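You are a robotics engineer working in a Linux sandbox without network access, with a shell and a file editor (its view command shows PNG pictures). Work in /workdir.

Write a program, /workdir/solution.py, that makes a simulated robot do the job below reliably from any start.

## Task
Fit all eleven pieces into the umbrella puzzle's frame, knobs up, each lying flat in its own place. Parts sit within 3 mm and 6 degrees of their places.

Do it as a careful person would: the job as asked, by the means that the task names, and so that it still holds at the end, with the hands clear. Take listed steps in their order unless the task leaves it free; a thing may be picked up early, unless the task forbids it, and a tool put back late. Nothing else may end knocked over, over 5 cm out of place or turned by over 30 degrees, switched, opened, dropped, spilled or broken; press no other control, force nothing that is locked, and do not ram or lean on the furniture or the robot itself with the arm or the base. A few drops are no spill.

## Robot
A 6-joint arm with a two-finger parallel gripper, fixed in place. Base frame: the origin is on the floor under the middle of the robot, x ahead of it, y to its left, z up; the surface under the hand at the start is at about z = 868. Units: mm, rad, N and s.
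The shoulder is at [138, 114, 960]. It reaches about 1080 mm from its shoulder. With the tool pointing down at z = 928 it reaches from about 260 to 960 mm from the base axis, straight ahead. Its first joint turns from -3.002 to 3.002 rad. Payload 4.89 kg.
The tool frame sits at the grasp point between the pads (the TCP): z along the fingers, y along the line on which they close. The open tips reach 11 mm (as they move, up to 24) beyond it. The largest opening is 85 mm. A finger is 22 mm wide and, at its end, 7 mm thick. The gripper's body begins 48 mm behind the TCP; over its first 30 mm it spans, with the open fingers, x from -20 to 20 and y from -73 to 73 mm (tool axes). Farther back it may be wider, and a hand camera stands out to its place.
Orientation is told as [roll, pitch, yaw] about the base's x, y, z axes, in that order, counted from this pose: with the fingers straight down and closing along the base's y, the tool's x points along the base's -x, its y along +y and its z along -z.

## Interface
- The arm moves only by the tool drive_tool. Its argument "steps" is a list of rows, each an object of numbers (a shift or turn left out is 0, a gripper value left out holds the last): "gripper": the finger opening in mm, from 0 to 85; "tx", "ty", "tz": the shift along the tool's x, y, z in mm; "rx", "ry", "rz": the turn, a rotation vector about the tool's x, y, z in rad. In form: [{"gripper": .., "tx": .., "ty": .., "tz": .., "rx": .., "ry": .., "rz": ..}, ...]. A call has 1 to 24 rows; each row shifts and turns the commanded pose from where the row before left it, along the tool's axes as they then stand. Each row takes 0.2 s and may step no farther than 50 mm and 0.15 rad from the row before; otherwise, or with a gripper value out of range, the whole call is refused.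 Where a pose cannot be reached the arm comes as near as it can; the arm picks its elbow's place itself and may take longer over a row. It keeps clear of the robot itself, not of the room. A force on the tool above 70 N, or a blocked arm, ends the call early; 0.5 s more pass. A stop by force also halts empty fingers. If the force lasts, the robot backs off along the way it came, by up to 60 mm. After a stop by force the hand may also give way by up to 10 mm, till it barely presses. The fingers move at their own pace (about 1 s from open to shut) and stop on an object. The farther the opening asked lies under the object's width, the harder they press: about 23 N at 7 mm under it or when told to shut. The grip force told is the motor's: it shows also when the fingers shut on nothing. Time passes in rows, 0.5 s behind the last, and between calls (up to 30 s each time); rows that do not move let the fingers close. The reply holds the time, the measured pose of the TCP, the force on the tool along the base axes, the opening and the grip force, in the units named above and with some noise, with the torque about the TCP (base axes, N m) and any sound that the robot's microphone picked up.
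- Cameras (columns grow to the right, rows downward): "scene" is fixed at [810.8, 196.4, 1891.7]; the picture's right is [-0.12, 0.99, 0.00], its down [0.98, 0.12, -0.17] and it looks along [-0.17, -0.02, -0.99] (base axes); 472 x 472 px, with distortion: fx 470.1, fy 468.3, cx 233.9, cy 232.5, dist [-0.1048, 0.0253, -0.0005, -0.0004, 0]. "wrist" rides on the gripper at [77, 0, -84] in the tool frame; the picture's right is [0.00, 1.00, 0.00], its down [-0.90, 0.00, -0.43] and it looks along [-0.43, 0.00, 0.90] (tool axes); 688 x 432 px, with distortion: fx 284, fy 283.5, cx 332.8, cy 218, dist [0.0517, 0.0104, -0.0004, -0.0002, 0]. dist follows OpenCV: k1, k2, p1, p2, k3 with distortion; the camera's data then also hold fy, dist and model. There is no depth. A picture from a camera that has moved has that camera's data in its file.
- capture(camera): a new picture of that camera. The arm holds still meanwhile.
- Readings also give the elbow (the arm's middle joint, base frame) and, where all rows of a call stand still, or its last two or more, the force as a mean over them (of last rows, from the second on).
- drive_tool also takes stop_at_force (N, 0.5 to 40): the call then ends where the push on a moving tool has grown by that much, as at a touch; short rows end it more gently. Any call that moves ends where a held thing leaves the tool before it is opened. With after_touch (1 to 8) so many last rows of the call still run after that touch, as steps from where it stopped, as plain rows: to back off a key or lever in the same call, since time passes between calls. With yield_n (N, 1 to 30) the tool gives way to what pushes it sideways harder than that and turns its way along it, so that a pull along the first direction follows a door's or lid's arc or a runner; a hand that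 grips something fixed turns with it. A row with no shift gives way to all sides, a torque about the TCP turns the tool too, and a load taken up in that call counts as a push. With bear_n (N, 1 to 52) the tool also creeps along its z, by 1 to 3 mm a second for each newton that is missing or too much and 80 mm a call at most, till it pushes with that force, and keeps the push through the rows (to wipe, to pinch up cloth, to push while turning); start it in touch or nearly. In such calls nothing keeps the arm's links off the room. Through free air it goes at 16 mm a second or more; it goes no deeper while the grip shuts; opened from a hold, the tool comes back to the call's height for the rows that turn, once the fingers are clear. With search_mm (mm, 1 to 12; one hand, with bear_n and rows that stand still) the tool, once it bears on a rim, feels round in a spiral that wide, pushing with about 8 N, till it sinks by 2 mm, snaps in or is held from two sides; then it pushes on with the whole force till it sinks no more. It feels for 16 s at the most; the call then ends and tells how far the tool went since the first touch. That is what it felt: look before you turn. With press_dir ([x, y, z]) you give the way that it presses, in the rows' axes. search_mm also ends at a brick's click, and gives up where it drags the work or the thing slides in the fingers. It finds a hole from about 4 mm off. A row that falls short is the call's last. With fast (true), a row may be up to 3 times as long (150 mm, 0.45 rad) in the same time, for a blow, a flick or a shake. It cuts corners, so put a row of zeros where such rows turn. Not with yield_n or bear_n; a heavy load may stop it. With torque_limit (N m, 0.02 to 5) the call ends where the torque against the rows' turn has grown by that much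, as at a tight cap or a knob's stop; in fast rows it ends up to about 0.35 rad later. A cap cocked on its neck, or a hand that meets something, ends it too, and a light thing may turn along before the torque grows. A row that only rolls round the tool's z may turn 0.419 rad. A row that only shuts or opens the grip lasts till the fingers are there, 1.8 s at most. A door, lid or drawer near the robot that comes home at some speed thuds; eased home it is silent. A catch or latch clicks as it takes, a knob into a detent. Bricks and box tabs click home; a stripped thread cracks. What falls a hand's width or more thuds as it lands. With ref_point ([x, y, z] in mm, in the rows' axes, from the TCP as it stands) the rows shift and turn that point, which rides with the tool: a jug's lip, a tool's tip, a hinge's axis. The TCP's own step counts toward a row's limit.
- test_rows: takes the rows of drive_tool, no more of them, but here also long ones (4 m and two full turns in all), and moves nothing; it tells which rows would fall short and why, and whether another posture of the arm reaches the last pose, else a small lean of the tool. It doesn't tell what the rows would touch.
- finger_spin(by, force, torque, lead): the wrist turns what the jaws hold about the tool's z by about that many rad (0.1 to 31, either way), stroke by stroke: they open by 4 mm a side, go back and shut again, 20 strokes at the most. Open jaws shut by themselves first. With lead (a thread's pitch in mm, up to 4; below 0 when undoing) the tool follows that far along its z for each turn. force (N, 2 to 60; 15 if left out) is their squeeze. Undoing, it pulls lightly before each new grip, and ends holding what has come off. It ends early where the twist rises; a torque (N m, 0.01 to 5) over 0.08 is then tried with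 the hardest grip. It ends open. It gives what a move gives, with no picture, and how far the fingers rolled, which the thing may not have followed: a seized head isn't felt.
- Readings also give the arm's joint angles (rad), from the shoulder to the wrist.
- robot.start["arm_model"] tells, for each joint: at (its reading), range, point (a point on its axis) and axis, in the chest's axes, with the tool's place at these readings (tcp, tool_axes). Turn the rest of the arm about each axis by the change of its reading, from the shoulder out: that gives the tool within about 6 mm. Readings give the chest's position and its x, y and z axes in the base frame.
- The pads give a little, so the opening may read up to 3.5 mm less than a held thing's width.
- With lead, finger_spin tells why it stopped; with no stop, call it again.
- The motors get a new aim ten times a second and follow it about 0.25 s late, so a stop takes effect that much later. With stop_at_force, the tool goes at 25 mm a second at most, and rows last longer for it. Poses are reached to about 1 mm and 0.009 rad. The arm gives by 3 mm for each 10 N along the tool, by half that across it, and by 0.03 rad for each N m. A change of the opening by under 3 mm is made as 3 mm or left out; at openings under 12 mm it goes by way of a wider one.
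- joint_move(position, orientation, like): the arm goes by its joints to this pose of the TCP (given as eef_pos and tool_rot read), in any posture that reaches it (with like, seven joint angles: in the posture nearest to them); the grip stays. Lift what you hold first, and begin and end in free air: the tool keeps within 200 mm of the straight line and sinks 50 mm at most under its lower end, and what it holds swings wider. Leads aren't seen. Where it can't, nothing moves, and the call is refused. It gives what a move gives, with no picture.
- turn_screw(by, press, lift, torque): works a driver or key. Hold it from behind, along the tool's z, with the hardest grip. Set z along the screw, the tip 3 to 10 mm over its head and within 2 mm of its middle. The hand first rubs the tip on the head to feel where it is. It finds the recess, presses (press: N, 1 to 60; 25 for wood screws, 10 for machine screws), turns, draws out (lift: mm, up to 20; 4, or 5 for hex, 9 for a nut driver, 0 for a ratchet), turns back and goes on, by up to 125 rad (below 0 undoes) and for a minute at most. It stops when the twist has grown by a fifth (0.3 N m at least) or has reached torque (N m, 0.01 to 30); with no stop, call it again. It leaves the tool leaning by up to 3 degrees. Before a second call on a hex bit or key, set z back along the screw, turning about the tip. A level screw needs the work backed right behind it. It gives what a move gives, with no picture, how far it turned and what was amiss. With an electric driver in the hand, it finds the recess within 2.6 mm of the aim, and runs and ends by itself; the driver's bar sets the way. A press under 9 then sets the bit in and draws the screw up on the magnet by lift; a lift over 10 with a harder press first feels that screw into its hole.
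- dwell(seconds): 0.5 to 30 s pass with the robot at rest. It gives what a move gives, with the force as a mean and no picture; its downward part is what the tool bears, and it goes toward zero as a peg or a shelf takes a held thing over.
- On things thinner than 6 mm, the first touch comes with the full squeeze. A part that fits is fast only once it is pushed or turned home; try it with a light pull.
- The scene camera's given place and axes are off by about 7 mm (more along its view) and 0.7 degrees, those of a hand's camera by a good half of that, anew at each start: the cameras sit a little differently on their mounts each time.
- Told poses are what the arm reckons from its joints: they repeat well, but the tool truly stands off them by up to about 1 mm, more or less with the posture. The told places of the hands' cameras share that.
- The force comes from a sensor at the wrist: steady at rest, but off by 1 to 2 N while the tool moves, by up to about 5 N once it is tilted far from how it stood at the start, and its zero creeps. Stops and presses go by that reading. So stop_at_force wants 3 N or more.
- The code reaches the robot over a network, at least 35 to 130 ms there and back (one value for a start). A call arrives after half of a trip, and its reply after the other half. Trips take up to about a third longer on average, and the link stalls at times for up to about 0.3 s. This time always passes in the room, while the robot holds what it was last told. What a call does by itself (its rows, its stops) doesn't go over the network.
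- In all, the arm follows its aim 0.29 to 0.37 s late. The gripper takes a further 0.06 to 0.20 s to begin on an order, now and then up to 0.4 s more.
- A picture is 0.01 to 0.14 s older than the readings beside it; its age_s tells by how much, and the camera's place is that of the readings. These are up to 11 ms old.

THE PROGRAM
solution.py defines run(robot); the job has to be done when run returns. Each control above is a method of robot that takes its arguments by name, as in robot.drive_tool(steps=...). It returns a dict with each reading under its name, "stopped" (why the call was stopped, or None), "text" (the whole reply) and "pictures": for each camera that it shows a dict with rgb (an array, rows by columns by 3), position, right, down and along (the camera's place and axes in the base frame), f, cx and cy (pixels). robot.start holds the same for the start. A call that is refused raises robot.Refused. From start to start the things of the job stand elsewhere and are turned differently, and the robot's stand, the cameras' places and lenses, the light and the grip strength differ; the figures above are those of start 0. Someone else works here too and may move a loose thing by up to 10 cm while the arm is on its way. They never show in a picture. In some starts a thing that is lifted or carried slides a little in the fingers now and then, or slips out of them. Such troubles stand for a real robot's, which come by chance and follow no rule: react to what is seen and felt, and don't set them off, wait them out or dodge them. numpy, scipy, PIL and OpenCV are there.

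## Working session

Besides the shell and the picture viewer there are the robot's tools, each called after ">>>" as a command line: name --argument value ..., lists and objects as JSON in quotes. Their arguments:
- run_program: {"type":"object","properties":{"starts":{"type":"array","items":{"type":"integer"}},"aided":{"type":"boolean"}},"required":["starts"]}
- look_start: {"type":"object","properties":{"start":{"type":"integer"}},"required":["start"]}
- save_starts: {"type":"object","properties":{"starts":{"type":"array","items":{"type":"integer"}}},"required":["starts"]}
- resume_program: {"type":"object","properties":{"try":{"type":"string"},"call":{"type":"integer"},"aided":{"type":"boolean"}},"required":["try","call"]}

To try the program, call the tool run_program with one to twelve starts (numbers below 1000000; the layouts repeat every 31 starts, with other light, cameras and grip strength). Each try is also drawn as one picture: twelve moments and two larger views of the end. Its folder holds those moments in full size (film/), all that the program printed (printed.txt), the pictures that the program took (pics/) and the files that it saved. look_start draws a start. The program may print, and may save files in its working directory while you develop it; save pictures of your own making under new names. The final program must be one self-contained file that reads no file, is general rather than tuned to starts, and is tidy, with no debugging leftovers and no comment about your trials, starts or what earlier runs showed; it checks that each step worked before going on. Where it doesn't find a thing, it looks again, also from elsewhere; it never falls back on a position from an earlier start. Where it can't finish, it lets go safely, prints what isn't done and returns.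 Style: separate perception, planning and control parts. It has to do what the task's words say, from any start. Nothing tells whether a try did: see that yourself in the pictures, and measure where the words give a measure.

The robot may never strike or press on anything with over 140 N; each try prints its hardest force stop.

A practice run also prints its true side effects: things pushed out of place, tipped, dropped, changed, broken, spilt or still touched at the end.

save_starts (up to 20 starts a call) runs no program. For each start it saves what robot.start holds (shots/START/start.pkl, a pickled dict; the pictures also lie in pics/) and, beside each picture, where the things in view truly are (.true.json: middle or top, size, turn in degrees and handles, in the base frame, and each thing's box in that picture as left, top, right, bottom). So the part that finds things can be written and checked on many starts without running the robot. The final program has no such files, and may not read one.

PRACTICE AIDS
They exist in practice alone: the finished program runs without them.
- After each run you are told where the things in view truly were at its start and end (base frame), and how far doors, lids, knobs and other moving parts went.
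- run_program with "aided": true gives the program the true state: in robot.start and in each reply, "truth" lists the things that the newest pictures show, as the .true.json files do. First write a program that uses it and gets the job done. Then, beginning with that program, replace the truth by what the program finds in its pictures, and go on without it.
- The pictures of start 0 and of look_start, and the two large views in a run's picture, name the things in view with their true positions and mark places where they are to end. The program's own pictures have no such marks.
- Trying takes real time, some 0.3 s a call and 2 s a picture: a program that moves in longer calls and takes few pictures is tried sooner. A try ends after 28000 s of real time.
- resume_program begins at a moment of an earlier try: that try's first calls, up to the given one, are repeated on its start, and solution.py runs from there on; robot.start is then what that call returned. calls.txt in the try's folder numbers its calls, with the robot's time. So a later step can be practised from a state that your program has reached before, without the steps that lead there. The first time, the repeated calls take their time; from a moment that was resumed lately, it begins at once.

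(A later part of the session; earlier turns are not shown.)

```bash
cd /workdir/dev && cat b_see.py
```

```text
# ================================================================== perception

Fit = namedtuple("Fit", "pose support seen")   # shares of the outline: on an edge, in view
Edges = namedtuple("Edges", "pixels normals weights visible")

NO_FIT = Fit(None, 0.0, 0.0)
GAMMA = 2.2
GLARE = 248                                    # a channel above this is overexposed
ON_A_PLANE = (20, 20, 0.3, 0.003, 0.003, 0.5)  # how far a fit may stray: shifts, turns
IN_PLACE = (2, 2, 0.05, 0.001, 0.001, 0.1)
BETWEEN_PADS = (2, 0.12, 0.05, 0.001, 0.001, 0.1)
ANY_HEIGHT = (4, 4, 1.5, 0.001, 0.001, 0.1)
ANY_WAY = (20, 20, 10, 0.15, 0.15, 0.5)


def merit_of(fit):
    return fit.support * min(1.0, fit.seen / 0.6)


def finger_blocks(opening):
    """Convex blocks, as corner points in the tool's axes, that cover the fingers' image."""
    gap = opening / 2
    back = float(np.interp(opening, [12, 24, 40, 60, 85], [0, 0.1, 1.7, 5.2, 12.7]))
    blocks = [[(-0.4, 6.4, 20), (-0.4, 6.4, -14)],          # inner side, outer side, z
              [(2, 9.6, 10.8), (2, 11.8, 6), (1.5, 11.8, -15), (1.5, 14, -20)],
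              [(1.5, 30, -19.5), (1.5, 36, -26), (1.5, 62, -62)],
              [(-gap, 50, -50), (-gap, 50, -70)]]
    return [np.array([(x, side * (gap + y), z - back) for inner, outer, z in block
                      for x in (-11, 11) for y in (inner, outer)])
            for side in (-1, 1) for block in blocks]


def chroma(rgb):
    logs = np.log(np.maximum(rgb, 0) + 8.0)
    return np.stack([logs[..., 0] - logs[..., 1], logs[..., 2] - logs[..., 1]], -1)


def sample(image, pixels, method=cv2.INTER_LINEAR):
    grid = np.float32(pixels).reshape(len(pixels), -1, 2)
    found = cv2.remap(image, grid, None, method, None, cv2.BORDER_REPLICATE)
    return found.reshape(pixels.shape[:-1] + image.shape[2:])


def camera_pose(picture):
    pose = shift(*picture["position"])
    axes = np.array([picture["right"], picture["down"], picture["along"]], float).T
    pose[:3, :3] = Rotation.from_matrix(axes).as_matrix()
    return pose


class View:
    """A picture, its camera, the table's chroma in it, and a mask of what the fingers leave
    free."""

    def __init__(self, picture, mount=np.eye(4), tool=None, opening=None, wood=None):
        self.image = cv2.GaussianBlur(np.asarray(picture["rgb"], np.float32), (0, 0), 0.6)
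        self.told = camera_pose(picture)
        self.focal = np.array([picture["f"], picture.get("fy", picture["f"])], float)
        self.centre = np.array([picture["cx"], picture["cy"]], float)
        self.dist = np.asarray(picture.get("dist", np.zeros(5)), float)
        self.tool, self.opening, self.wood = tool, opening, wood
        self.remount(mount)

    def remount(self, mount):
        """Take account of how the camera sits off its told place."""
        self.pose = self.told @ mount
        self.free = np.zeros(self.image.shape[:2], np.uint8)
        self.free[2:-2, 2:-2] = 1
        if self.tool is not None:
            for block in finger_blocks(self.opening):
                self.cover(self.free, put(self.tool, block))

    def pin(self, seen, known):
        """Move the camera so that a thing seen at one pose falls on its known one."""
        self.pose = known @ np.linalg.inv(seen) @ self.pose

    def project(self, points, pose=None):
        pose = self.pose if pose is None else pose
        local = (points - pose[:3, 3]) @ pose[:3, :3]
        depth = np.maximum(local[..., 2], 0.25 * np.hypot(local[..., 0], local[..., 1]) + 1e-6)
        x, y = local[..., 0] / depth, local[..., 1] / depth
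        k1, k2, p1, p2, k3 = self.dist
        r2 = x * x + y * y
        near = np.minimum(r2, 2.5)
        gain = 1 + near * (k1 + near * (k2 + near * k3))
        bent = np.stack([x * gain + 2 * p1 * x * y + p2 * (r2 + 2 * x * x),
                         y * gain + 2 * p2 * x * y + p1 * (r2 + 2 * y * y)], -1)
        return bent * self.focal + self.centre

    def cover(self, mask, points, convex=True):
        """Blank out in a mask what a body with these corners hides."""
        pixels = np.round(self.project(points)).astype(np.int32)
        pixels = cv2.convexHull(pixels) if convex else pixels
        cv2.fillPoly(mask, [pixels], 0)
        cv2.polylines(mask, [pixels], True, 0, 2)

    def without(self, knobs=(), bodies=()):
        """The free mask less the knobs at some poses and some (piece, pose) bodies."""
        mask = self.free.copy()
        ring = circle(KNOB_RADIUS)
        for pose in knobs:
            self.cover(mask, np.vstack([put(pose, 0.8 * ring), put(pose, ring, KNOB_HEIGHT)]))
        for piece, pose in bodies:
            for z in (0, -THICKNESS / 2, -THICKNESS):
                self.cover(mask, put(pose, piece.outline, z), convex=False)
        return mask

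    def colours(self, pixels):
        return sample(self.image, pixels, cv2.INTER_CUBIC)

    def paint(self, piece, rgb):
        """From 0 to 1: how like a piece's paint some colours are. An overexposed channel may
        be brighter than it reads, and the far scene camera shows paints paler."""
        gains = ((1, 1, 1), (1.15, 1, 1), (1.3, 1, 1), (1.6, 1.25, 1))
        vividness = 1.2 if self.tool is None else 1.0
        tints = [chroma(np.where(rgb > GLARE, rgb * gain, rgb)) - self.wood for gain in gains]
        return tint_match(piece, vividness * np.array(tints)).max(0)

    def shows(self, pixels, mask=None):
        return sample(self.free if mask is None else mask, pixels, cv2.INTER_NEAREST) > 0


class Chart:
    """A view redrawn to scale on a square of a level plane: columns along x, rows along y."""

    def __init__(self, view, middle, half, z, step, mask=None):
        ticks = np.arange(-half, half + step / 2, step)
        self.view, self.z, self.step = view, z, step
        self.xy = np.stack(np.meshgrid(ticks + middle[0], ticks + middle[1]), -1)
        pixels = view.project(put(np.eye(4), self.xy, z))
        self.image, self.valid = view.colours(pixels), view.shows(pixels, mask)

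    def edge_field(self, blur):
        """Edges as complex numbers: their sharpness (0 to 1) at twice their normals' angle."""
        logs = np.log(np.maximum(self.image, 0) + 20)
        slope = cv2.Sobel(logs, cv2.CV_32F, 1, 0) + 1j * cv2.Sobel(logs, cv2.CV_32F, 0, 1)
        field = (slope ** 2).mean(2) * ndimage.binary_erosion(self.valid, iterations=2)
        return ndimage.gaussian_filter(field / (np.abs(field) + 0.25 ** 2), blur)

    def edge_match(self, field, points, normals, yaw):
        """How well an outline, turned by yaw, lies on edges with its middle at each cell."""
        rotation = turn(z=yaw)[:2, :2]
        cells = np.round(points @ rotation.T / self.step).astype(int)
        size = np.abs(cells).max()
        kernel = np.zeros((2 * size + 1, 2 * size + 1), complex)
        doubled = (normals @ rotation.T @ (1, 1j)) ** 2 / len(points)
        np.add.at(kernel, (cells[:, 1] + size, cells[:, 0] + size), doubled)
        return correlate(field.real, kernel.real) + correlate(field.imag, kernel.imag)

    def peak(self, score):
        cell = np.unravel_index(np.argmax(score), score.shape)
        return float(score[cell]), *self.xy[cell]


def correlate(image, kernel):
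    return cv2.filter2D(np.float32(image), -1, np.float32(kernel),
                        borderType=cv2.BORDER_CONSTANT)


class EdgeModel:
    """The light across an edge: a face, perhaps a dark seam, and what lies beyond, blurred."""
    TICKS = np.arange(-5, 5.1, 2 / 3)
    PLACES = np.arange(-3.5, 1.6, 0.25)
    SEAMS = (0, 0.25, 0.5, 0.8, 1.2, 1.7, 2.3, 3, 4, 5)
    BLURS = (0.7, 0.8, 0.9, 1.0, 1.15, 1.35)

    def __init__(self):
        blur, place, seam, tick = np.meshgrid(self.BLURS, self.PLACES, self.SEAMS, self.TICKS,
                                              indexing="ij")
        self.taper = np.exp(-0.5 * (self.TICKS[:, None] / 4) ** 2)
        parts = special.ndtr(np.stack([(place - tick) / blur, (tick - place - seam) / blur], -1))
        self.bases = np.float32(np.moveaxis(np.linalg.qr(parts * self.taper)[0], (3, 4), (0, 1)))

    def face_ends(self, view, pixels, across):
        """How far beyond some pixels near an edge the face ends."""
        light = np.maximum(view.colours(pixels[:, None] + self.TICKS[:, None] * across[:, None]), 1)
        light = (light / light.mean((1, 2), keepdims=True)) ** GAMMA
        light = np.float32(light * self.taper)
        explained = np.square(np.tensordot(light, self.bases, (1, 0))).sum((1, 2)).max(3)
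        misfit = np.square(light).sum((1, 2))[:, None, None] - explained + 1e-3
        misfit = misfit[:, np.argmin(np.log(misfit.min(2)).sum(0))]      # at the likeliest blur
        likely = (misfit.min(1, keepdims=True) / misfit) ** 6
        return likely @ self.PLACES / likely.sum(1)


EDGE_MODEL = EdgeModel()


def shade_match(rgb, shade):
    """From 0 to 1: how like a shade some colours are, in chroma and in brightness."""
    spread = 0.1 + 0.2 * np.linalg.norm(chroma(shade))
    return np.exp(-((chroma(rgb) - chroma(shade)) ** 2).sum(-1) / (2 * spread ** 2)
                  - 2 * np.log((rgb.mean(-1) + 8) / (shade.mean() + 8)) ** 2)


def find_edges(view, points, normals, pose, reach, mask, shades=None):
    """Seek the edge of a face within reach (pixels) of each point of its outline. The face
    shows the given shades, or, with none given, is brighter than what lies beside it."""
    pixels = view.project(put(pose, points))
    along = unit(view.project(put(pose, points + normals[:, ::-1] * (-0.1, 0.1))) - pixels)
    across = along[:, ::-1] * (-1, 1)
    step, margin = 0.5, 4
    ticks = np.arange(-reach - margin * step, reach + (margin + 0.5) * step, step)
    profile = np.maximum(view.colours(pixels[:, None] + ticks[:, None] * across[:, None]), 0)
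    level = profile.mean((1, 2), keepdims=True) + 1
    light = level * (profile / level) ** GAMMA / GAMMA
    slope = ndimage.gaussian_filter1d(light, 0.9, axis=1, order=1, mode="nearest") / step
    inside = profile[:, :-2 * margin]
    if shades is None:
        strength, likeness = np.maximum(-slope.mean(2), 0), 1.0
    else:
        strength = np.sqrt((slope ** 2).mean(2))
        likeness = np.max([shade_match(inside, shade) for shade in shades], 0)
    before, here, after = (strength[:, margin + d:len(ticks) - margin + d] for d in (-1, 0, 1))
    contrast = here / (inside.mean(2) + 25)
    merit = (here > before) * (here >= after) * likeness * contrast ** 2 / (contrast ** 2 + 0.002)
    ticks = ticks[margin:-margin]
    best = np.arange(len(points)), np.argmax(merit * np.exp(-0.25 * (ticks / reach) ** 2), 1)
    visible = view.shows(pixels + 1.5 * across, mask) & view.shows(pixels - 1.5 * across, mask)
    found = visible & (merit[best] > 0.12)
    visible &= found | (profile[..., 1].mean(1) < GLARE)
    pixels = pixels + ticks[best[1], None] * across
    if reach < 3 and found.any():
        beyond = EDGE_MODEL.face_ends(view, pixels[found], across[found])
        pixels[found] += beyond[:, None] * across[found]
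    return Edges(pixels, across, found * merit[best], visible)


def edge_errors(view, points, pose, edges, camera=None):
    return ((view.project(put(pose, points), camera) - edges.pixels) * edges.normals).sum(1)


def robust_solve(errors, weights, values, spread, scale, rounds=3):
    """Gauss-Newton steps on pixel errors, with values expected within spread of zero."""
    probes = np.diag(np.minimum(np.asarray(spread, float) * 1e-2, 1e-3))
    prior = 1 / np.asarray(spread, float) ** 2
    for _ in range(rounds):
        now = errors(values)
        slopes = np.stack([(errors(values + p) - now) / p.sum() for p in probes], 1)
        weighted = slopes.T * (2 * weights / (1 + (now / scale) ** 2) ** 2)
        values = values - np.linalg.solve(weighted @ slopes + np.diag(prior),
                                          weighted @ now + prior * values)
    return values


def fit_outline(sights, points, normals, guess, spread, reaches, trust=1.0, skew=0.0):
    """Draw an outline on to the edges in some (view, mask, shades) sights, seeking them ever
    nearer by. The spread counts along the guess's axes, turned by skew."""
    def pose_at(v):
        return guess @ turn(z=skew) @ nudge(v) @ turn(z=-skew)

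    def errors(v):
        return np.concatenate([edge_errors(view, points, pose_at(v), found)
                               for (view, _, _), found in zip(sights, edges)])

    values = np.zeros(6)
    for reach in reaches:
        edges = [find_edges(view, points, normals, pose_at(values), reach, mask, shades)
                 for view, mask, shades in sights]
        weights = np.concatenate([found.weights * trust for found in edges])
        values = robust_solve(errors, weights, values, spread, 0.6 * reach)
    good = (weights > 0) & (np.abs(errors(values)) < 0.45 * reaches[-1])
    visible = np.concatenate([found.visible for found in edges])
    return Fit(pose_at(values), (good.sum() + 1) / (visible.sum() + 1), visible.mean())


def fit_frame(view, guess, reaches=(5, 2.5, 2), seated=(), loose=(), spread=ON_A_PLANE):
    """The frame's pose, with some pieces in it and some (piece, pose) pairs above it."""
    knobs = [guess @ piece.seat for piece in seated] + [pose for _, pose in loose]
    trust = np.where(np.isin(FRAME_OWNER, [PIECES.index(p) for p in seated]), 0.1, 1.0)
    return fit_outline([(view, view.without(knobs, loose), None)], FRAME_POINTS, FRAME_NORMALS,
                       guess, spread, reaches, trust)


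def find_frame(view, middle, half, z, seated=(), loose=()):
    """Search a square for the frame, turned any way."""
    chart = Chart(view, middle, half, z, 3.0)
    field = chart.edge_field(1.0)
    peaks = sorted((*chart.peak(chart.edge_match(field, FRAME_POINTS, FRAME_NORMALS, yaw)), yaw)
                   for yaw in np.radians(np.arange(0, 360, 3)))
    fits = [fit_frame(view, flat(x, y, z, yaw), (6, 3, 2), seated, loose,
                      (20, 20, 4, 0.01, 0.01, 0.5)) for _, x, y, yaw in peaks[-5:]]
    return max(fits, key=lambda fit: fit.support * min(fit.seen, 0.4))


def calibrate(views, guesses, frame):
    """From views of the frame all round: how the hand camera sits, the frame's pose, and the
    error left in pixels. The arm may stand a little off its told pose in each view."""
    spread = np.r_[4, 4, 4, 0.01, 0.01, 0.01, 30, 30, 3, 0.2,
                   np.tile(np.repeat((0.4, 0.0008), 3), len(views))]
    values = np.zeros(len(spread))

    def frame_at(v):
        return frame @ flat(*v[6:10])

    def errors(v):
        return np.concatenate([
            edge_errors(view, FRAME_POINTS, frame_at(v), found, view.told @ nudge(v[:6] + own))
            for view, found, own in zip(views, edges, v[10:].reshape(-1, 6))])

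    edges = [find_edges(view, FRAME_POINTS, FRAME_NORMALS, guess, 2, view.free)
             for view, guess in zip(views, guesses)]
    weights = 8 * np.concatenate([found.weights for found in edges])
    for scale in (100, 5, 1):
        values = robust_solve(errors, weights, values, spread, scale)
    return nudge(values[:6]), frame_at(values), np.median(np.abs(errors(values)[weights > 0]))


def table_chroma(views, frame):
    """The chroma of the table round the frame, against which tints are judged."""
    ring = np.vstack([trace(rectangle(*np.add(FRAME_HALF, gap)), 5)[0] for gap in (30, 50, 70)])
    samples = []
    for view in views:
        pixels = view.project(put(frame, ring, -FRAME_HEIGHT))
        samples.append(chroma(view.colours(pixels))[view.shows(pixels)])
    return np.median(np.vstack(samples), 0)


def wood_match(rgb, wood):
    """From 0 to 1: how like the table's wood some colours are."""
    return np.exp(-((chroma(rgb) - wood) ** 2).sum(-1) / (2 * 0.12 ** 2))


def tint_match(piece, tints):
    """From 0 to 1: how like the piece's paint some tints are."""
    pale, deep = piece.tints
    depth = np.clip((tints - pale) @ (deep - pale) / np.sum((deep - pale) ** 2), 0, 1)
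    nearest = pale + depth[..., None] * (deep - pale)
    leeway = 0.05 + 0.22 * np.linalg.norm(nearest, axis=-1)
    return np.clip(1.6 * (1 - np.linalg.norm(tints - nearest, axis=-1) / leeway), 0, 1)


def fit_piece(views, piece, guess, reaches=(4, 2.5, 2), spread=ON_A_PLANE, knobs=(), skew=0.0):
    """A piece's pose near a guess, with other knobs in the way; no support where its paint
    does not show there."""
    sights = []
    for view in views:
        mask = view.without([guess, *knobs])
        pixels = view.project(put(guess, piece.border))
        colours = view.colours(pixels)[view.shows(pixels, mask)]
        painted = view.paint(piece, colours) > 0.2
        if painted.sum() >= max(3, 0.25 * len(colours)):
            sights.append((view, mask, np.percentile(colours[painted], (10, 50, 90), axis=0)))
    if 2 * len(sights) <= len(views):
        return Fit(guess, 0.0, 0.0)
    return fit_outline(sights, piece.points, piece.normals, guess, spread, reaches, skew=skew)


def stencil(piece, yaw, step):
    """A kernel that adds up a turned piece's face and takes off a band round it."""
    fine = 4
    size = int((piece.radius + 8) / step)
    canvas = np.zeros(((2 * size + 1) * fine,) * 2, np.uint8)
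    middle = len(canvas) // 2
    corners = np.int32(np.round(put(turn(z=yaw), piece.outline)[:, :2] * fine / step + middle))
    face = cv2.fillPoly(canvas.copy(), [corners], 1)
    band = cv2.polylines(canvas, [corners], True, 1, int(10 * fine / step)) > face
    cv2.circle(face, (middle, middle), int(KNOB_RADIUS * fine / step), 0, -1)
    kernel = face / face.sum() - band / band.sum()
    return cv2.resize(kernel, (2 * size + 1,) * 2, interpolation=cv2.INTER_AREA) * fine ** 2


def sightings(charts, piece, count, rough=False):
    """Yield the likeliest poses of a piece on charts of one square, by paint and shape. Rough
    ones lie well apart, and need show only a little of its face."""
    chart = charts[0]
    paint = np.mean([c.view.paint(piece, c.image) * c.valid for c in charts], 0)
    if paint.sum() * chart.step ** 2 < 30:
        return
    yaws = np.radians(np.arange(0, 360, 10))
    scores = np.stack([correlate(paint, stencil(piece, yaw, chart.step)) for yaw in yaws])
    spacing, turns, least = (45, 18, 0.1) if rough else (8, 2, 0.2)
    near = int(spacing / chart.step)
    for _ in range(count):
        k, row, column = np.unravel_index(np.argmax(scores), scores.shape)
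        if scores[k, row, column] < least:
            return
        scores[np.arange(k - turns, k + turns + 1) % len(yaws),
               max(row - near, 0):row + near + 1, max(column - near, 0):column + near + 1] = 0
        yield flat(*chart.xy[row, column], chart.z, yaws[k])


def find_piece(view, chart, piece):
    """The best fit of a piece that lies knob up anywhere in a chart's plane."""
    best = NO_FIT
    for guess in sightings([chart], piece, 8):
        fit = fit_piece([view], piece, guess, (5, 3))
        fit = fit_piece([view], piece, levelled(fit.pose, chart.z), (2.5, 2))
        best = max(best, fit, key=merit_of)
        if merit_of(best) > 0.93:
            break
    return best


def locate_piece(views, piece, near, table_z, knobs):
    """From several views, the best fit of a piece near a pose: at another height or tilt only
    where that fits clearly better."""
    def guesses():
        yield near
        for height in np.arange(THICKNESS, 32, 5):
            charts = [Chart(view, near[:2, 3], 75, table_z + height, 1.5) for view in views]
            yield from sightings(charts, piece, 3)

    best = NO_FIT
    for guess in guesses():
        fit = fit_piece(views, piece, guess, (5, 3), ANY_WAY, knobs)
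        fit = fit_piece(views, piece, fit.pose, (2.5, 2), ANY_WAY, knobs)
        best = max(best, fit, key=merit_of)
        if merit_of(best) > 0.88:
            break
    plain = fit_piece(views, piece, near, (2.5, 2), IN_PLACE, knobs)
    return plain if merit_of(plain) > merit_of(best) - 0.07 else best


def face_cover(view, paint, piece, rotations, places):
    """For many poses, how much of the face that is turned to the camera shows paint and how
    much is bare, given an image that is 1 on paint, -1 off it and 0 where nothing is seen."""
    eyes = np.einsum("ni,nij->nj", view.pose[:3, 3] - places, rotations)
    from_below = eyes[:, 2:] < 0
    origins = places - THICKNESS * from_below * rotations[:, :, 2]
    dots = np.einsum("nij,pj->npi", rotations[:, :, :2], piece.dots) + origins[:, None]
    shadows = -KNOB_HEIGHT * eyes[:, :2] / np.maximum(eyes[:, 2:], 1)
    along = np.clip(shadows @ piece.dots.T / np.sum(shadows ** 2, 1, keepdims=True), 0, 1)
    off_knob = np.linalg.norm(piece.dots - along[..., None] * shadows[:, None], axis=2)
    sizes = np.abs(eyes[:, 2:]) / np.linalg.norm(eyes, axis=1, keepdims=True) ** 3
    values = sample(paint, view.project(dots)) * sizes * (from_below | (off_knob > KNOB_RADIUS))
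    return np.array([np.maximum(values, 0).sum(1), np.maximum(-values, 0).sum(1)])


def locate_fallen(views, piece, near, table_z, others):
    """From views all round, the fit of a piece that may lie any way up near a place. Both
    its faces are painted; a swarm of poses closes in on the one that covers most paint."""
    paints = [np.float32(np.minimum(3 * view.paint(piece, view.image) - 1, 1)
                         * view.without([pose for _, pose in others], lookalikes(piece, others)))
              for view in views]
    grid = np.moveaxis(np.mgrid[-105:106:3, -105:106:3, 3:45:3], 0, -1) + (*near[:2], table_z)
    votes = sum(np.sqrt(sample(ndimage.gaussian_filter(np.maximum(paint, 0), piece.radius / 3),
                               view.project(grid))) for view, paint in zip(views, paints))
    random = np.random.default_rng(0)
    middles = random.choice(grid.reshape(-1, 3)[np.argsort(votes, axis=None)[-40:]], 6000)
    turns = Rotation.from_quat(random.normal(size=(len(middles), 4)))
    centre = np.r_[piece.dots.mean(0), -THICKNESS / 2]
    corners = np.vstack([put(np.eye(4), piece.outline), (0, 0, KNOB_HEIGHT)])
    for scatter, kept in zip(np.geomspace(2.5, 0.3, 12), np.geomspace(200, 10, 12).astype(int)):
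        rotations, places = turns.as_matrix(), middles - turns.apply(centre)
        painted, bare = sum(face_cover(view, paint, piece, rotations, places)
                            for view, paint in zip(views, paints))
        lowest = places[:, 2] + (rotations[:, 2] @ corners.T).min(1)
        ranks = np.argsort(np.where(lowest > table_z - 3, bare - painted, np.inf))
        parents = np.resize(ranks[:kept], 1500)
        steps = random.normal(0, scatter, (len(parents), 6))
        steps[:kept] = 0
        middles = middles[parents] + steps[:, :3]
        turns = Rotation.from_rotvec(steps[:, 3:] / 15) * turns[parents]
    best = ranks[0]
    pose = shift(*places[best])
    pose[:3, :3] = rotations[best]
    return Fit(pose, painted[best] / (painted[best] + bare[best] + 1e-12), 1.0)


def find_box(views, middle, table_z):
    """The fit of the box's rim, sought round a place."""
    points, normals = trace(rectangle(*BOX_RIM), 4.0)
    top = table_z + BOX_HEIGHT
    charts = [Chart(view, middle, 520, top, 4.0) for view in views]
    field = sum(chart.edge_field(1.0) for chart in charts)
    field = field - ndimage.gaussian_filter(field, 6)
    peaks = sorted((*charts[0].peak(charts[0].edge_match(field, points, normals, yaw)), yaw)
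                   for yaw in np.radians(np.arange(0, 180, 1.5)))
    sights = [(view, view.free, None) for view in views]
    return max((fit_outline(sights, points, -normals, flat(x, y, top, yaw),
                            (20, 20, 5, 0.01, 0.01, 0.1), (5, 4, 4))
                for _, x, y, yaw in peaks[-5:]), key=merit_of)


def find_table_edge(view, frame):
    """Where the table's wood ends along a straight line behind the frame: a pose on that line
    whose x axis points off the table."""
    wood = table_chroma([view], frame)
    out, along = np.meshgrid(np.arange(90.0, 700, 3), np.arange(-300.0, 301, 6))
    options = []
    for yaw in np.arctan2(frame[1, 3], frame[0, 3]) + np.radians(np.arange(-70, 71)):
        axes = flat(frame[0, 3], frame[1, 3], frame[2, 3] - FRAME_HEIGHT, yaw)
        pixels = view.project(put(axes, np.stack([out, along], -1)))
        wooden = wood_match(view.colours(pixels), wood)
        drop = ((wooden[:, :-6] - wooden[:, 6:]) * view.shows(pixels)[:, 6:]).mean(0)
        drop = ndimage.gaussian_filter1d(drop, 1.5)
        options.append((drop.max(), axes @ shift(out[0, np.argmax(drop) + 3])))
    return max(options, key=lambda option: option[0])[1]


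def lookalikes(piece, others):
    """Those of some (piece, pose) pairs that have a piece's paint."""
    return [(other, pose) for other, pose in others if tint_match(piece, other.tints).any()]


def is_mirage(piece, pose, others):
    """Whether a piece's outline was fitted to the face of a larger piece, as a small raindrop's
    may be to a large one's tip."""
    for other, there in others:
        x, y, z = offset(there, pose)[:3]
        if other.radius > piece.radius and abs(z) < 3 and within(other.outline, [(x, y)])[0]:
            return True
    return False


def lies_in_seat(piece, pose):
    """Whether a pose, in the frame's axes, is that of a piece lying flat in its own place."""
    return (apart(pose, piece.seat) < 2 and abs(yaw_of(pose)) < 0.09
            and np.abs(put(pose, piece.outline)[:, 2]).max() < 2)


def settled(piece, pose, table_z):
    """A measured pose, made exactly level where it is that of a piece flat on the table."""
    level = levelled(pose, table_z + THICKNESS)
    return level if np.abs(put(pose, piece.outline)[:, 2] - level[2, 3]).max() < 2 else pose
```

```bash
cd /workdir/dev && cat c_plan.py d_ctl.py
```

```text
# ================================================================== planning
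#
# The hand is planned in stances (x, y, z, heading, lean): the place of the point between the
# pads that meets the knob, a turn about the vertical, and a lean about the level line on which
# the fingers close. A lean above zero brings the hand camera over the fingertips.

GRIP_DEPTH = 17.0               # from the TCP to the point that meets the knob
TIP_DEPTH = 24.2                # from the TCP to the ends of the nearly shut fingers
FINGER_HALF_WIDTH = 11.0
WIDE, NARROW = 26.0, 18.0       # openings: round a loose knob, and among others
CAMERA_PLACE = np.array([77.0, 0.0, -84.0])
PLUMB_LEAN = 0.27               # at this lean the camera sees straight down past the fingers
BEST_LEAN = 0.42
LEANS = (-0.42, 1.0)            # as far as the hand can lean close to the table
REGRIP_COST = 0.5
CARRY_HEIGHT = 66.0             # of a stance over the table: a held piece clears all knobs
MAST = (-60.0, -150.0)          # the camera mast on the robot's stand
HAND_BALLS = np.array([         # x, y, z and radius of balls that cover hand and camera
    (0, -22, -10, 20), (0, 22, -10, 20), (0, -42, -45, 28), (0, 42, -45, 28), (0, 0, -75, 45),
    (0, 0, -115, 45), (0, 0, -155, 45), (0, 0, -200, 45), (0, 0, -260, 50),
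    (82, 0, -92, 28), (-45, 0, -105, 28)], float)
POSTURES = np.array(list(itertools.product(np.radians(np.arange(-180, 180, 5)),
                                           np.arange(LEANS[0], 0.78, 0.07))))


class Setback(Exception):
    """A step did not work out."""


def wrap(angle):
    return (angle + np.pi) % (2 * np.pi) - np.pi


def beside(pose, half_sizes, points):
    """The level distance of points from a rectangle at a pose."""
    outside = np.abs(put(np.linalg.inv(pose), points)[..., :2]) - half_sizes
    return np.linalg.norm(np.maximum(outside, 0), axis=-1)


def tool_at(stances):
    stances = np.asarray(stances, float)
    heading, lean = stances[..., 3], stances[..., 4]
    y = np.stack([-np.sin(heading), np.cos(heading), 0 * heading], -1)
    z = -np.stack([np.cos(heading) * np.sin(lean), np.sin(heading) * np.sin(lean),
                   np.cos(lean)], -1)
    tools = np.zeros(stances.shape[:-1] + (4, 4))
    tools[..., :3, :] = np.stack([np.cross(y, z), y, z, stances[..., :3] - GRIP_DEPTH * z], -1)
    tools[..., 3, 3] = 1
    return tools


def stance_of(tool):
    heading = np.arctan2(-tool[0, 1], tool[1, 1])
    lean = np.arctan2(-tool[:2, 2] @ (np.cos(heading), np.sin(heading)), -tool[2, 2])
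    return np.r_[put(tool, (0, 0, GRIP_DEPTH)), heading, lean]


def at_height(stances, z):
    stances = np.array(stances, float)
    stances[..., 2] = z
    return stances


def grip_stance(pose, heading, lean):
    """The stance that holds a level piece's knob with the fingertips just clear of its face;
    the heading counts from the piece's own."""
    height = 2.5 + (TIP_DEPTH - GRIP_DEPTH) * np.cos(lean) + FINGER_HALF_WIDTH * abs(np.sin(lean))
    point = pose[:3, 3] + np.multiply.outer(height, pose[:3, 2])
    return np.concatenate([point, np.stack([heading + yaw_of(pose), lean], -1)], -1)


def rest_stance(piece, hold, rest):
    """The stance that puts a held piece down at a level pose, or on its edge there if the hand
    cannot lean far enough for that."""
    stance = stance_of(rest @ np.linalg.inv(hold))
    stance[4] = np.clip(stance[4], *LEANS)
    underside = put(tool_at(stance) @ hold, piece.outline, -THICKNESS)
    stance[2] += rest[2, 3] - THICKNESS - underside[:, 2].min()
    return stance


def squeezed(hold):
    """A piece's pose in the tool's axes once the pads have drawn its knob in between them."""
    hold = turn(*np.cross(hold[:3, 2], hold[:3, 2] * (1, 0, 1))) @ shift(z=-GRIP_DEPTH) @ hold
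    return shift(0, -hold[1, 3], GRIP_DEPTH) @ hold


def finger_gap(points, opening):
    """The distance of points, given in the tool's axes, from the fingers."""
    x, y, z = np.abs(points[..., 0]), np.abs(points[..., 1]) - opening / 2, points[..., 2]
    thickness = np.interp(TIP_DEPTH - z, [0, 8, 36, 60], [8, 15, 16, 34])
    sides = np.stack([x - FINGER_HALF_WIDTH, np.maximum(-y, y - thickness), z - TIP_DEPTH], -1)
    return np.linalg.norm(np.maximum(sides, 0), axis=-1)


def in_tool_axes(tools, points):
    return np.einsum("npi,nij->npj", points[None] - tools[:, None, :3, 3], tools[:, :3, :3])


def clutter_of(frame, knobs):
    """Balls (x, y, z, radius) that stand for the frame's edge and the knobs at some poses."""
    edge = put(frame, trace(rectangle(*FRAME_HALF), 5.0)[0], -2.0)
    axes = [put(pose, (0, 0, z)) for pose in knobs for z in (4, 10, 15, 17.5)]
    return np.c_[np.vstack([edge, *axes]), [2.0] * len(edge) + [KNOB_RADIUS] * len(axes)]


def clutter_gap(stances, clutter, opening):
    """For each stance, the least distance between the fingers and the clutter."""
    points = in_tool_axes(tool_at(stances), clutter[:, :3])
    return (finger_gap(points, opening) - clutter[:, 3]).min(1)


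def hand_balls(tools):
    return np.einsum("nij,bj->nbi", tools[:, :3, :3], HAND_BALLS[:, :3]) + tools[:, None, :3, 3]


def body_gap(stances, clutter):
    """For each stance, the least distance between the clutter and the hand behind its fingers."""
    spans = np.linalg.norm(hand_balls(tool_at(stances))[:, 2:, None] - clutter[:, :3], axis=-1)
    return (spans - HAND_BALLS[2:, 3:] - clutter[:, 3]).min((1, 2))


def crowding(gap):
    """A cost for working with a gap; endless where it is too small."""
    return np.where(gap > 0.8, 1.5 * np.exp(-gap / 2), np.inf)


def blindness(piece, headings, leans):
    """For each grasp, how poorly the outline that the fingers leave in sight fixes a piece."""
    local = in_tool_axes(tool_at(grip_stance(np.eye(4), headings, leans)),
                         put(np.eye(4), piece.points))
    seen = np.all([finger_gap(local + share * (CAMERA_PLACE - local), 2 * KNOB_RADIUS) > 1.5
                   for share in np.arange(0.04, 0.5, 0.04)], 0)
    (x, y), (nx, ny) = piece.points.T, piece.normals.T
    slopes = np.stack([nx, ny, (x * ny - y * nx) / piece.radius], 1)
    information = np.einsum("np,pi,pj->nij", seen, slopes, slopes) + 0.05 * np.eye(3)
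    return np.sqrt(np.trace(np.linalg.inv(information), axis1=1, axis2=2))


class Arm:
    """The arm's measures, and its elbow-up posture for poses of the tool."""

    def __init__(self, start):
        model = start["arm_model"]
        point, axis = np.array(model["point"]), np.array(model["axis"])
        self.foot = np.array(start["chest position"]) + point[0]
        self.upper = np.linalg.norm(np.cross(point[3] - point[1], axis[1]))
        self.fore = np.linalg.norm(np.cross(point[4] - point[3], axis[1]))
        self.fore_aside, self.wrist_aside = (point[4:6] - point[0]) @ axis[1]
        self.link = abs((point[6] - point[5]) @ axis[5])
        self.hand = (np.array(model["tcp"]) - point[5]) @ axis[6]
        self.roll_limit = min(np.abs(model["range"][6]))

    def posture(self, tools):
        """The joints' places from elbow to hand, the hand's roll, and the slack (in mm or
        hundredths of a rad) that is left to the nearest limit."""
        x, z = tools[:, :3, 0], tools[:, :3, 2]
        wrist = tools[:, :3, 3] - self.hand * z - self.foot
        radius = np.maximum(np.hypot(wrist[:, 0], wrist[:, 1]), abs(self.wrist_aside))
        pan = np.arctan2(wrist[:, 1], wrist[:, 0]) - np.arcsin(self.wrist_aside / radius)
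        ahead = np.stack([np.cos(pan), np.sin(pan), 0 * pan], 1)
        aside = np.cross((0, 0, 1), ahead)
        link = unit(np.cross(z, aside))
        knuckle = wrist - self.link * link
        out, up = (knuckle * ahead).sum(1), knuckle[:, 2]
        span = np.hypot(out, up)
        spread = (self.upper ** 2 + span ** 2 - self.fore ** 2) / (2 * self.upper * span)
        rise = np.arctan2(up, out) + np.arccos(np.clip(spread, -1, 1))
        elbow = (self.upper * (np.cos(rise)[:, None] * ahead + np.outer(np.sin(rise), (0, 0, 1)))
                 + self.fore_aside * aside)
        roll = np.arctan2(-(x * np.cross(z, link)).sum(1), -(x * link).sum(1))
        chain = self.foot + np.stack(
            [elbow, knuckle + (self.fore_aside - self.wrist_aside) * aside, knuckle, wrist], 1)
        forearm = np.linspace(chain[:, 0, :2], chain[:, 1, :2], 9)
        slack = np.min([self.upper + self.fore - 5 - span, out - 190,
                        np.linalg.norm(forearm - MAST, axis=2).min(0) - 80,
                        100 * (self.roll_limit - 0.04 - np.abs(roll)),
                        100 * (0.88 - np.abs((z * aside).sum(1)))], 0)
        return chain, roll, slack


class Planner:
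    """Chooses stances and routes that the arm reaches clear of wall, box and table."""

    def __init__(self, arm, back):
        self.arm = arm
        self.back = back            # on the table's back edge, x towards the wall
        self.boxes = None           # their poses; until looked for, one may stand anywhere

    @property
    def table_z(self):
        return self.back[2, 3]

    @property
    def carry_z(self):
        return self.table_z + CARRY_HEIGHT

    def box_gap(self, points):
        above = points[..., 2] - self.table_z - BOX_HEIGHT
        if self.boxes is None:
            return above
        gap = np.full(above.shape, np.inf)
        for box in self.boxes:
            gap = np.minimum(gap, np.hypot(beside(box, BOX_FLAPS, points), np.maximum(above, 0)))
        return gap

    def on_table(self, points):
        depth = -put(np.linalg.inv(self.back), points)[..., 0]
        return (depth > 8) & (depth < TABLE_DEPTH) & (self.box_gap(points) > 0)

    def check(self, stances):
        """For each stance the margin, below zero where it is ruled out, and the hand's roll."""
        tools = tool_at(stances)
        chain, roll, slack = self.arm.posture(tools)
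        links = [chain[:, k] + share * (chain[:, k + 1] - chain[:, k]) for k, shares in
                 enumerate([(0.6, 0.7, 0.8, 0.9), (-0.15, 0.2, 0.5, 0.8), (-0.2, 0.2, 0.6, 1)])
                 for share in shares]
        balls = np.concatenate([hand_balls(tools), np.stack(links, 1)], 1)
        radii = np.r_[HAND_BALLS[:, 3], [46] * len(links)]
        wall = -put(np.linalg.inv(self.back), balls)[..., 0]
        room = (np.minimum(wall, self.box_gap(balls)) - radii).min(1) - 8
        over_table = (balls[:, 2:, 2] - radii[2:]).min(1) - self.table_z - 12
        return np.min([slack, room, 3 * over_table], 0), roll

    def strain(self, stances):
        """A cost for working at stances and rising from them; endless where that cannot be."""
        low, roll = self.check(stances)
        high, high_roll = self.check(at_height(stances, np.maximum(stances[:, 2], self.carry_z)))
        margin = np.where(np.abs(roll - high_roll) < 1, np.minimum(low, high), -1)
        return np.where(margin > 2, 1.5 * np.exp(-np.maximum(margin, 0) / 8), np.inf)

    def grip_cost(self, pose, clutter):
        """For each of the postures, the cost of gripping so a piece that lies at a pose."""
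        stances = grip_stance(pose, *POSTURES.T)
        return self.strain(stances) + crowding(clutter_gap(stances, clutter, NARROW))

    def seat_cost(self, piece, seat, clutter):
        """For each of the postures, the cost of holding a piece so at its seat."""
        headings, leans = POSTURES.T
        return (self.grip_cost(seat, clutter) + blindness(piece, headings, leans)
                + 4 * (leans - BEST_LEAN) ** 2)

    def transfer(self, piece, pose, seat, clutter, spots, tried):
        """The grasp for a level piece, rather not one tried before; and, if no one grasp serves
        well both where it lies and at its seat, a pose at one of the spots to grip it afresh."""
        first, last = self.grip_cost(pose, clutter), self.seat_cost(piece, seat, clutter)
        for heading, _ in tried:
            last = last + 0.3 * np.exp(-(wrap(POSTURES[:, 0] - heading) / 0.4) ** 2)
        options = [((first + last).min(), np.argmin(first + last), None)]
        if options[0][0] > first.min() + last.min() + REGRIP_COST:
            first = first + (POSTURES[:, 1] - BEST_LEAN) ** 2
            for rest, bother in self.rests(pose, spots[:3]):
                there = self.grip_cost(rest, clutter)
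                cost = (first + there).min() + (there + last).min() + bother + REGRIP_COST
                options.append((cost, np.argmin(first + there), rest))
        cost, best, rest = min(options, key=lambda option: option[0])
        if not np.isfinite(cost):
            raise Setback("no grasp reaches it")
        return POSTURES[best], rest

    def righting_stance(self, piece, pose, frame, clutter):
        """A stance that holds the knob of a piece lying aslant or on its side, and from which
        the hand can turn it upright, or nearly."""
        headings, leans = POSTURES.T
        knob = put(pose, (0, 0, 0.7 * KNOB_HEIGHT))
        centred = np.c_[np.tile(knob, (len(POSTURES), 1)), POSTURES]
        axes = tool_at(centred)[:, :3, :3]
        upright = leans - np.arctan2(pose[:2, 2] @ (np.cos(headings), np.sin(headings)), pose[2, 2])
        effort = (self.strain(centred) + 30 * (axes[:, :, 1] @ pose[:3, 2]) ** 2
                  + 3 * np.abs(upright - np.clip(upright, *LEANS)) + 0.3 * np.abs(upright - 0.2))
        low = put(pose, piece.outline, -THICKNESS / 2)[:, 2].min()
        floors = self.table_z + np.array([0, FRAME_HEIGHT - THICKNESS, FRAME_HEIGHT])
        floor = floors[np.argmin(np.abs(floors + 1 - low))]
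        faces = np.vstack([put(pose, piece.points[::2]), put(pose, piece.dots),
                           put(frame, FRAME_POINTS)])
        clutter = np.vstack([clutter, np.c_[faces, np.zeros(len(faces))]])
        clutter = clutter[np.linalg.norm(clutter[:, :3] - knob, axis=1) < 70]
        options = []
        for aside, depth in itertools.product(range(-8, 9, 2), (1.5, 2.5, 3.5, 5, 7)):
            stances = centred.copy()
            stances[:, :3] += axes @ (aside, 0, depth + GRIP_DEPTH - TIP_DEPTH)
            tips = (stances[:, 2] - (TIP_DEPTH - GRIP_DEPTH) * np.cos(leans)
                    - FINGER_HALF_WIDTH * np.abs(np.sin(leans)))
            gap = np.where(tips > floor, clutter_gap(stances, clutter, NARROW), 0)
            cost = effort + crowding(gap) + 4 / depth + 0.01 * aside ** 2
            options.append((cost.min(), stances[np.argmin(cost)]))
        cost, stance = min(options, key=lambda option: option[0])
        if cost > 10:
            raise Setback("no grasp reaches its knob")
        return stance

    def free_spots(self, piece, frame, taken, ground):
        """Places with room for a piece, the handiest first, amid points known to be table."""
        depth, along = np.meshgrid(np.arange(90, TABLE_DEPTH - piece.radius - 15, 20),
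                                   np.arange(-320, 321, 20))
        spots = put(self.back, np.stack([-depth.ravel(), along.ravel()], 1), THICKNESS)
        spots = spots[Delaunay(ground).find_simplex(spots[:, :2]) >= 0]
        gaps = [beside(frame, FRAME_HALF, spots), self.box_gap(spots) - 30]
        gaps += [cKDTree(put(pose, other.points)).query(spots)[0] for other, pose in taken]
        gap = np.min(gaps, 0) - piece.radius
        reach = np.linalg.norm(spots[:, :2] - self.arm.foot[:2], axis=1)
        cost = (np.maximum(np.abs(reach - 620) - 80, 0) + np.maximum(280 - gaps[1], 0)
                + 0.5 * gaps[0] + 6 * np.maximum(25 - gap, 0))
        return [spots[k] for k in np.argsort(cost) if gap[k] > 4]

    @staticmethod
    def rests(pose, spots):
        """Poses at some spots to which a piece may be taken from a pose, each with a cost."""
        return [(flat(*spot, yaw_of(pose) + swing), 0.01 * rank + 0.05 * abs(swing))
                for rank, spot in enumerate(spots)
                for swing in np.radians(np.arange(-180, 180, 20))]

    def rest_for(self, piece, hold, tool, spots, clutter):
        """A pose at one of the spots where a piece, held as it is, can be put down."""
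        rests = self.rests(tool @ hold, spots[:40])
        if rests:
            stances = np.array([rest_stance(piece, hold, rest) for rest, _ in rests])
            cost = (self.strain(stances) + crowding(body_gap(stances, clutter))
                    + [bother for _, bother in rests])
            if np.isfinite(cost.min()):
                return rests[np.argmin(cost)][0]
        raise Setback("there is no room to put it down")

    def viewpoint(self, start, target, distance, heading=None, lean=PLUMB_LEAN, ray=None,
                  unlike=None):
        """A stance, near the given heading and lean, that shows a target clear of the fingers;
        if so asked, along a given ray or from another direction than the camera pose unlike."""
        heading, firmness = (start[3], 0.0) if heading is None else (heading, 0.6)
        swings, leans, asides = np.array(list(itertools.product(
            np.radians(np.arange(-180, 180, 10)), np.arange(-0.5, 1.0, 0.07),
            (0,) if unlike is None and ray is None else (-0.6, 0, 0.6)))).T
        stances = np.c_[np.zeros((len(leans), 3)), heading + swings, leans]
        tools = tool_at(stances)
        rays = unit(tools[:, :3, :3] @ (-np.sin(PLUMB_LEAN), 0, np.cos(PLUMB_LEAN))
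                    + tools[:, :3, 1] * asides[:, None])
        stances[:, :3] = target - distance * rays - tools[:, :3] @ np.r_[CAMERA_PLACE, 1]
        stances[:, 2] = np.maximum(stances[:, 2], self.carry_z)
        rolls = self.arm.posture(tool_at(np.vstack([start, stances])))[1]
        cost = (self.strain(stances) + firmness * np.abs(swings) + np.abs(leans - lean)
                + 0.15 * np.abs(rolls[1:] - rolls[0]))
        if ray is not None:
            cost += 6 * np.linalg.norm(rays - ray, axis=1)
        if unlike is not None:
            parallax = np.linalg.norm(rays - unit(target - unlike[:3, 3]), axis=1)
            cost += 4 * np.maximum(0.5 - parallax, 0)
        if not np.isfinite(cost.min()):
            raise Setback("no stance shows that place")
        return stances[np.argmin(cost)]

    def route(self, start, goal):
        """Closely spaced stances from one stance to another, by way of a third if need be."""
        least = min(self.check(np.array([start, goal]))[0].min() - 1, 0)
        for corners in self.route_options(start, goal):
            path = np.vstack([np.linspace(a, b, 2 + int(max(
                np.linalg.norm((b - a)[:3]) / 32, np.linalg.norm((b - a)[3:]) / 0.13)))[1:]
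                for a, b in zip(corners, corners[1:])])
            margin, roll = self.check(np.vstack([start, path]))
            if margin.min() >= least and np.abs(np.diff(roll)).max() < 1:
                return path
        raise Setback("no clear route")

    def route_options(self, start, goal):
        swing = wrap(goal[3] - start[3])
        goals = [np.r_[goal[:3], start[3] + way, goal[4]]
                 for way in (swing, swing - np.copysign(2 * np.pi, swing))]
        yield from ([start, end] for end in goals)
        middle = (start + goal)[:2] / 2
        bearing = np.arctan2(*(middle - self.arm.foot[:2])[::-1])
        hubs = [self.arm.foot[:2] + reach * np.array([np.cos(angle), np.sin(angle)])
                for reach in (480, 560, 640, 720, 800)
                for angle in bearing + np.arange(-0.6, 0.61, 0.15)]
        hubs.sort(key=lambda xy: (not self.on_table(np.r_[xy, self.carry_z]),
                                  np.linalg.norm(xy - start[:2]) + np.linalg.norm(xy - goal[:2])))
        top = max(start[2], goal[2])
        for z, hub, end in itertools.product((top, self.carry_z + 120, self.carry_z + 260),
                                             hubs, goals):
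            yield [start, np.r_[hub, z, (start[3:] + end[3:]) / 2], end]
            leans = (start[4], end[4]) if z == top else (PLUMB_LEAN, PLUMB_LEAN)
            yield [start, np.r_[hub, z, start[3], leans[0]], np.r_[hub, z, end[3], leans[1]], end]


class Berth:
    """The room for a piece in its pocket, given the poses of the pieces that lie there already.
    Poses are in the frame's axes; middle is the one with the most play."""

    def __init__(self, piece, neighbours):
        sides, normals = [], []
        for index, other in enumerate(PIECES):
            if other.pocket == piece.pocket:
                sides.append(FRAME_POINTS[FRAME_OWNER == index])
                normals.append(FRAME_NORMALS[FRAME_OWNER == index])
                if other is not piece:
                    pose = neighbours.get(other, other.seat)
                    spare = 0 if other in neighbours else 0.15
                    sides.append(put(pose, other.points + spare * other.normals)[:, :2])
                    normals.append(other.normals @ pose[:2, :2].T)
        sides, normals = np.vstack(sides), np.vstack(normals)
        nearest = cKDTree(sides).query(piece.points + piece.seat[:2, 3])[1]
        facing = (normals[nearest] * piece.normals).sum(1) < -0.98
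        self.sides = sides[nearest[facing]]
        self.points, self.normals = piece.points[facing], piece.normals[facing]

        def pose_at(v):
            return piece.seat @ flat(v[0], v[1], 0, v[2] / piece.radius)

        self.middle = pose_at(optimize.minimize(
            lambda v: np.logaddexp.reduce(-self.gaps(pose_at(v)) / 0.08), np.zeros(3)).x)
        self.play = self.clearance(self.middle)

    def gaps(self, pose, z=0.0):
        return ((self.sides - put(pose, self.points, z)[:, :2]) * self.normals).sum(1)

    def clearance(self, pose):
        """The least gap to the sides for a piece that sinks straight down from a pose."""
        return min(self.gaps(pose, z).min() for z in (0, -THICKNESS)) - 4 * tilt_of(pose)


def work_order(frame, foot):
    """Shared pockets first, each from its far end, so that the hand leans over empty seats."""
    order = []
    for _, group in itertools.groupby(PIECES, lambda piece: piece.pocket):
        group = list(group)
        first, last = (apart(frame @ piece.seat, shift(*foot)) for piece in (group[0], group[-1]))
        order += group if first > last else group[::-1]
    return order
# ================================================================== control

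ROWS_PER_CALL = 24
ROW_KEYS = ("tx", "ty", "tz", "rx", "ry", "rz")
LEAST_TURN = np.radians(0.5)    # the arm moves by whole millimetres and by this angle


class Hand:
    """Moves the arm and keeps its newest readings."""

    def __init__(self, robot):
        self.robot = robot
        self.reading = robot.start
        self.mount = np.eye(4)      # of the camera, from its told place
        self.bias = np.zeros(3)     # of the readings, against the camera's told places
        self.wood = None            # the table's chroma in the camera
        self.pairs = []             # poses of tool and camera, as told together

    @property
    def tool(self):
        roll, pitch, yaw = self.reading["tool_rot"]
        return (shift(*self.bias + self.reading["eef_pos"]) @ turn(z=yaw) @ turn(y=pitch)
                @ turn(x=roll) @ turn(y=np.pi))

    @property
    def stance(self):
        return stance_of(self.tool)

    @property
    def opening(self):
        return self.reading["grip_width"]

    def look(self):
        picture = self.robot.capture(camera="wrist")["pictures"]["wrist"]
        told = camera_pose(picture)
        self.pairs.append((shift(*-self.bias) @ self.tool, told))
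        self.bias, camera = reconcile(self.pairs)
        return View(picture, self.mount, told @ np.linalg.inv(camera), self.opening, self.wood)

    def send(self, rows, **options):
        try:
            self.reading = self.robot.drive_tool(steps=rows, **options)
        except self.robot.Refused as refusal:
            raise Setback(f"a move was refused: {refusal}") from refusal
        if "left the tool" in (self.reading["stopped"] or ""):
            raise Setback("it has slipped out of the fingers")
        return not self.reading["stopped"]

    def grip(self, opening):
        self.send([{"gripper": opening}, {"tx": 0.0}])

    def follow(self, tools, settle=0, **options):
        """Go through poses of the tool; False if the arm was stopped on the way."""
        rows, reached = [], self.tool
        for tool in tools:
            step = offset(reached, tool)
            step[:3] = step[:3].round(1)
            reached = reached @ nudge(step)
            rows.append(dict(zip(ROW_KEYS, step.tolist())))
        rows += [{"tx": 0.0}] * settle
        return all(self.send(rows[k:k + ROWS_PER_CALL], **options)
                   for k in range(0, len(rows), ROWS_PER_CALL))

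    def slide(self, goal, step=25.0, settle=0, **options):
        """Go straight to a pose of the tool; False if the arm was stopped on the way."""
        start = self.tool
        way = offset(start, goal)
        count = 1 + int(max(np.linalg.norm(way[:3]) / step, np.linalg.norm(way[3:]) / 0.1))
        return self.follow([start @ nudge(way * (k + 1) / count) for k in range(count)],
                           settle, **options)

    def lower(self, goal):
        """Go to a pose of the tool near other things, ready to stop at a touch."""
        if not self.slide(goal, 3.5, 1, stop_at_force=5.0):
            raise Setback("the hand met something on its way down")

    def feel_down(self, distance):
        """Sink slowly; True if something was touched."""
        return not self.slide(shift(z=-distance) @ self.tool, 0.6, stop_at_force=3.0)

    def rise(self, z):
        short = z - self.stance[2]
        if short > 2:
            heights = [h for h in (3, 8, *range(20, int(short), 25)) if h < short] + [short]
            if not self.follow([shift(z=h) @ self.tool for h in heights], 1):
                raise Setback("the hand could not rise")

    def trim(self, pose, goal, merit):
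        """Bring a held thing from a pose nearer to a goal, by the small step that most raises
        its merit; False if none does. Slight tilts make up the fractions of a millimetre."""
        axes = flat(*self.tool[:3, 3], self.stance[3])
        here, there = np.linalg.inv(axes) @ pose, np.linalg.inv(axes) @ goal
        needed = Rotation.from_matrix(there[:3, :3] @ here[:3, :3].T).as_rotvec()
        steps = []
        for more in itertools.product((-1, 0, 1), repeat=3):
            turned = turn(*LEAST_TURN * (np.round(needed / LEAST_TURN) + more))
            steps.append(shift(*np.round((there - turned @ here)[:3, 3])) @ turned)
        step = max(steps, key=lambda option: merit(axes @ option @ here)
                   - 0.1 * np.linalg.norm(option[:2, 3]))
        if merit(axes @ step @ here) < merit(pose) + 0.06:
            return False
        if not self.slide(axes @ step @ np.linalg.inv(axes) @ self.tool, settle=1):
            raise Setback("the hand was stopped while lining up")
        return True


def reconcile(pairs):
    """From (tool, camera) poses: the level shift that makes the tool's agree with the camera's,
    and the camera's pose on the tool."""
    tools, cameras = np.array(pairs).swapaxes(0, 1)
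    slopes = np.concatenate([tools[:, :3, :3], np.tile(np.eye(3), (len(tools), 1, 1))], 2)
    slopes = np.vstack([*slopes, np.diag([0, 0, 0, 0.2, 0.2, 20])])
    gaps = np.r_[(cameras - tools)[:, :3, 3].ravel(), np.zeros(6)]
    found = np.linalg.lstsq(slopes, gaps, rcond=None)[0]
    turned = Rotation.from_matrix((np.linalg.inv(tools) @ cameras)[:, :3, :3]).mean()
    return found[3:], nudge(np.r_[found[:3], turned.as_rotvec()])
```

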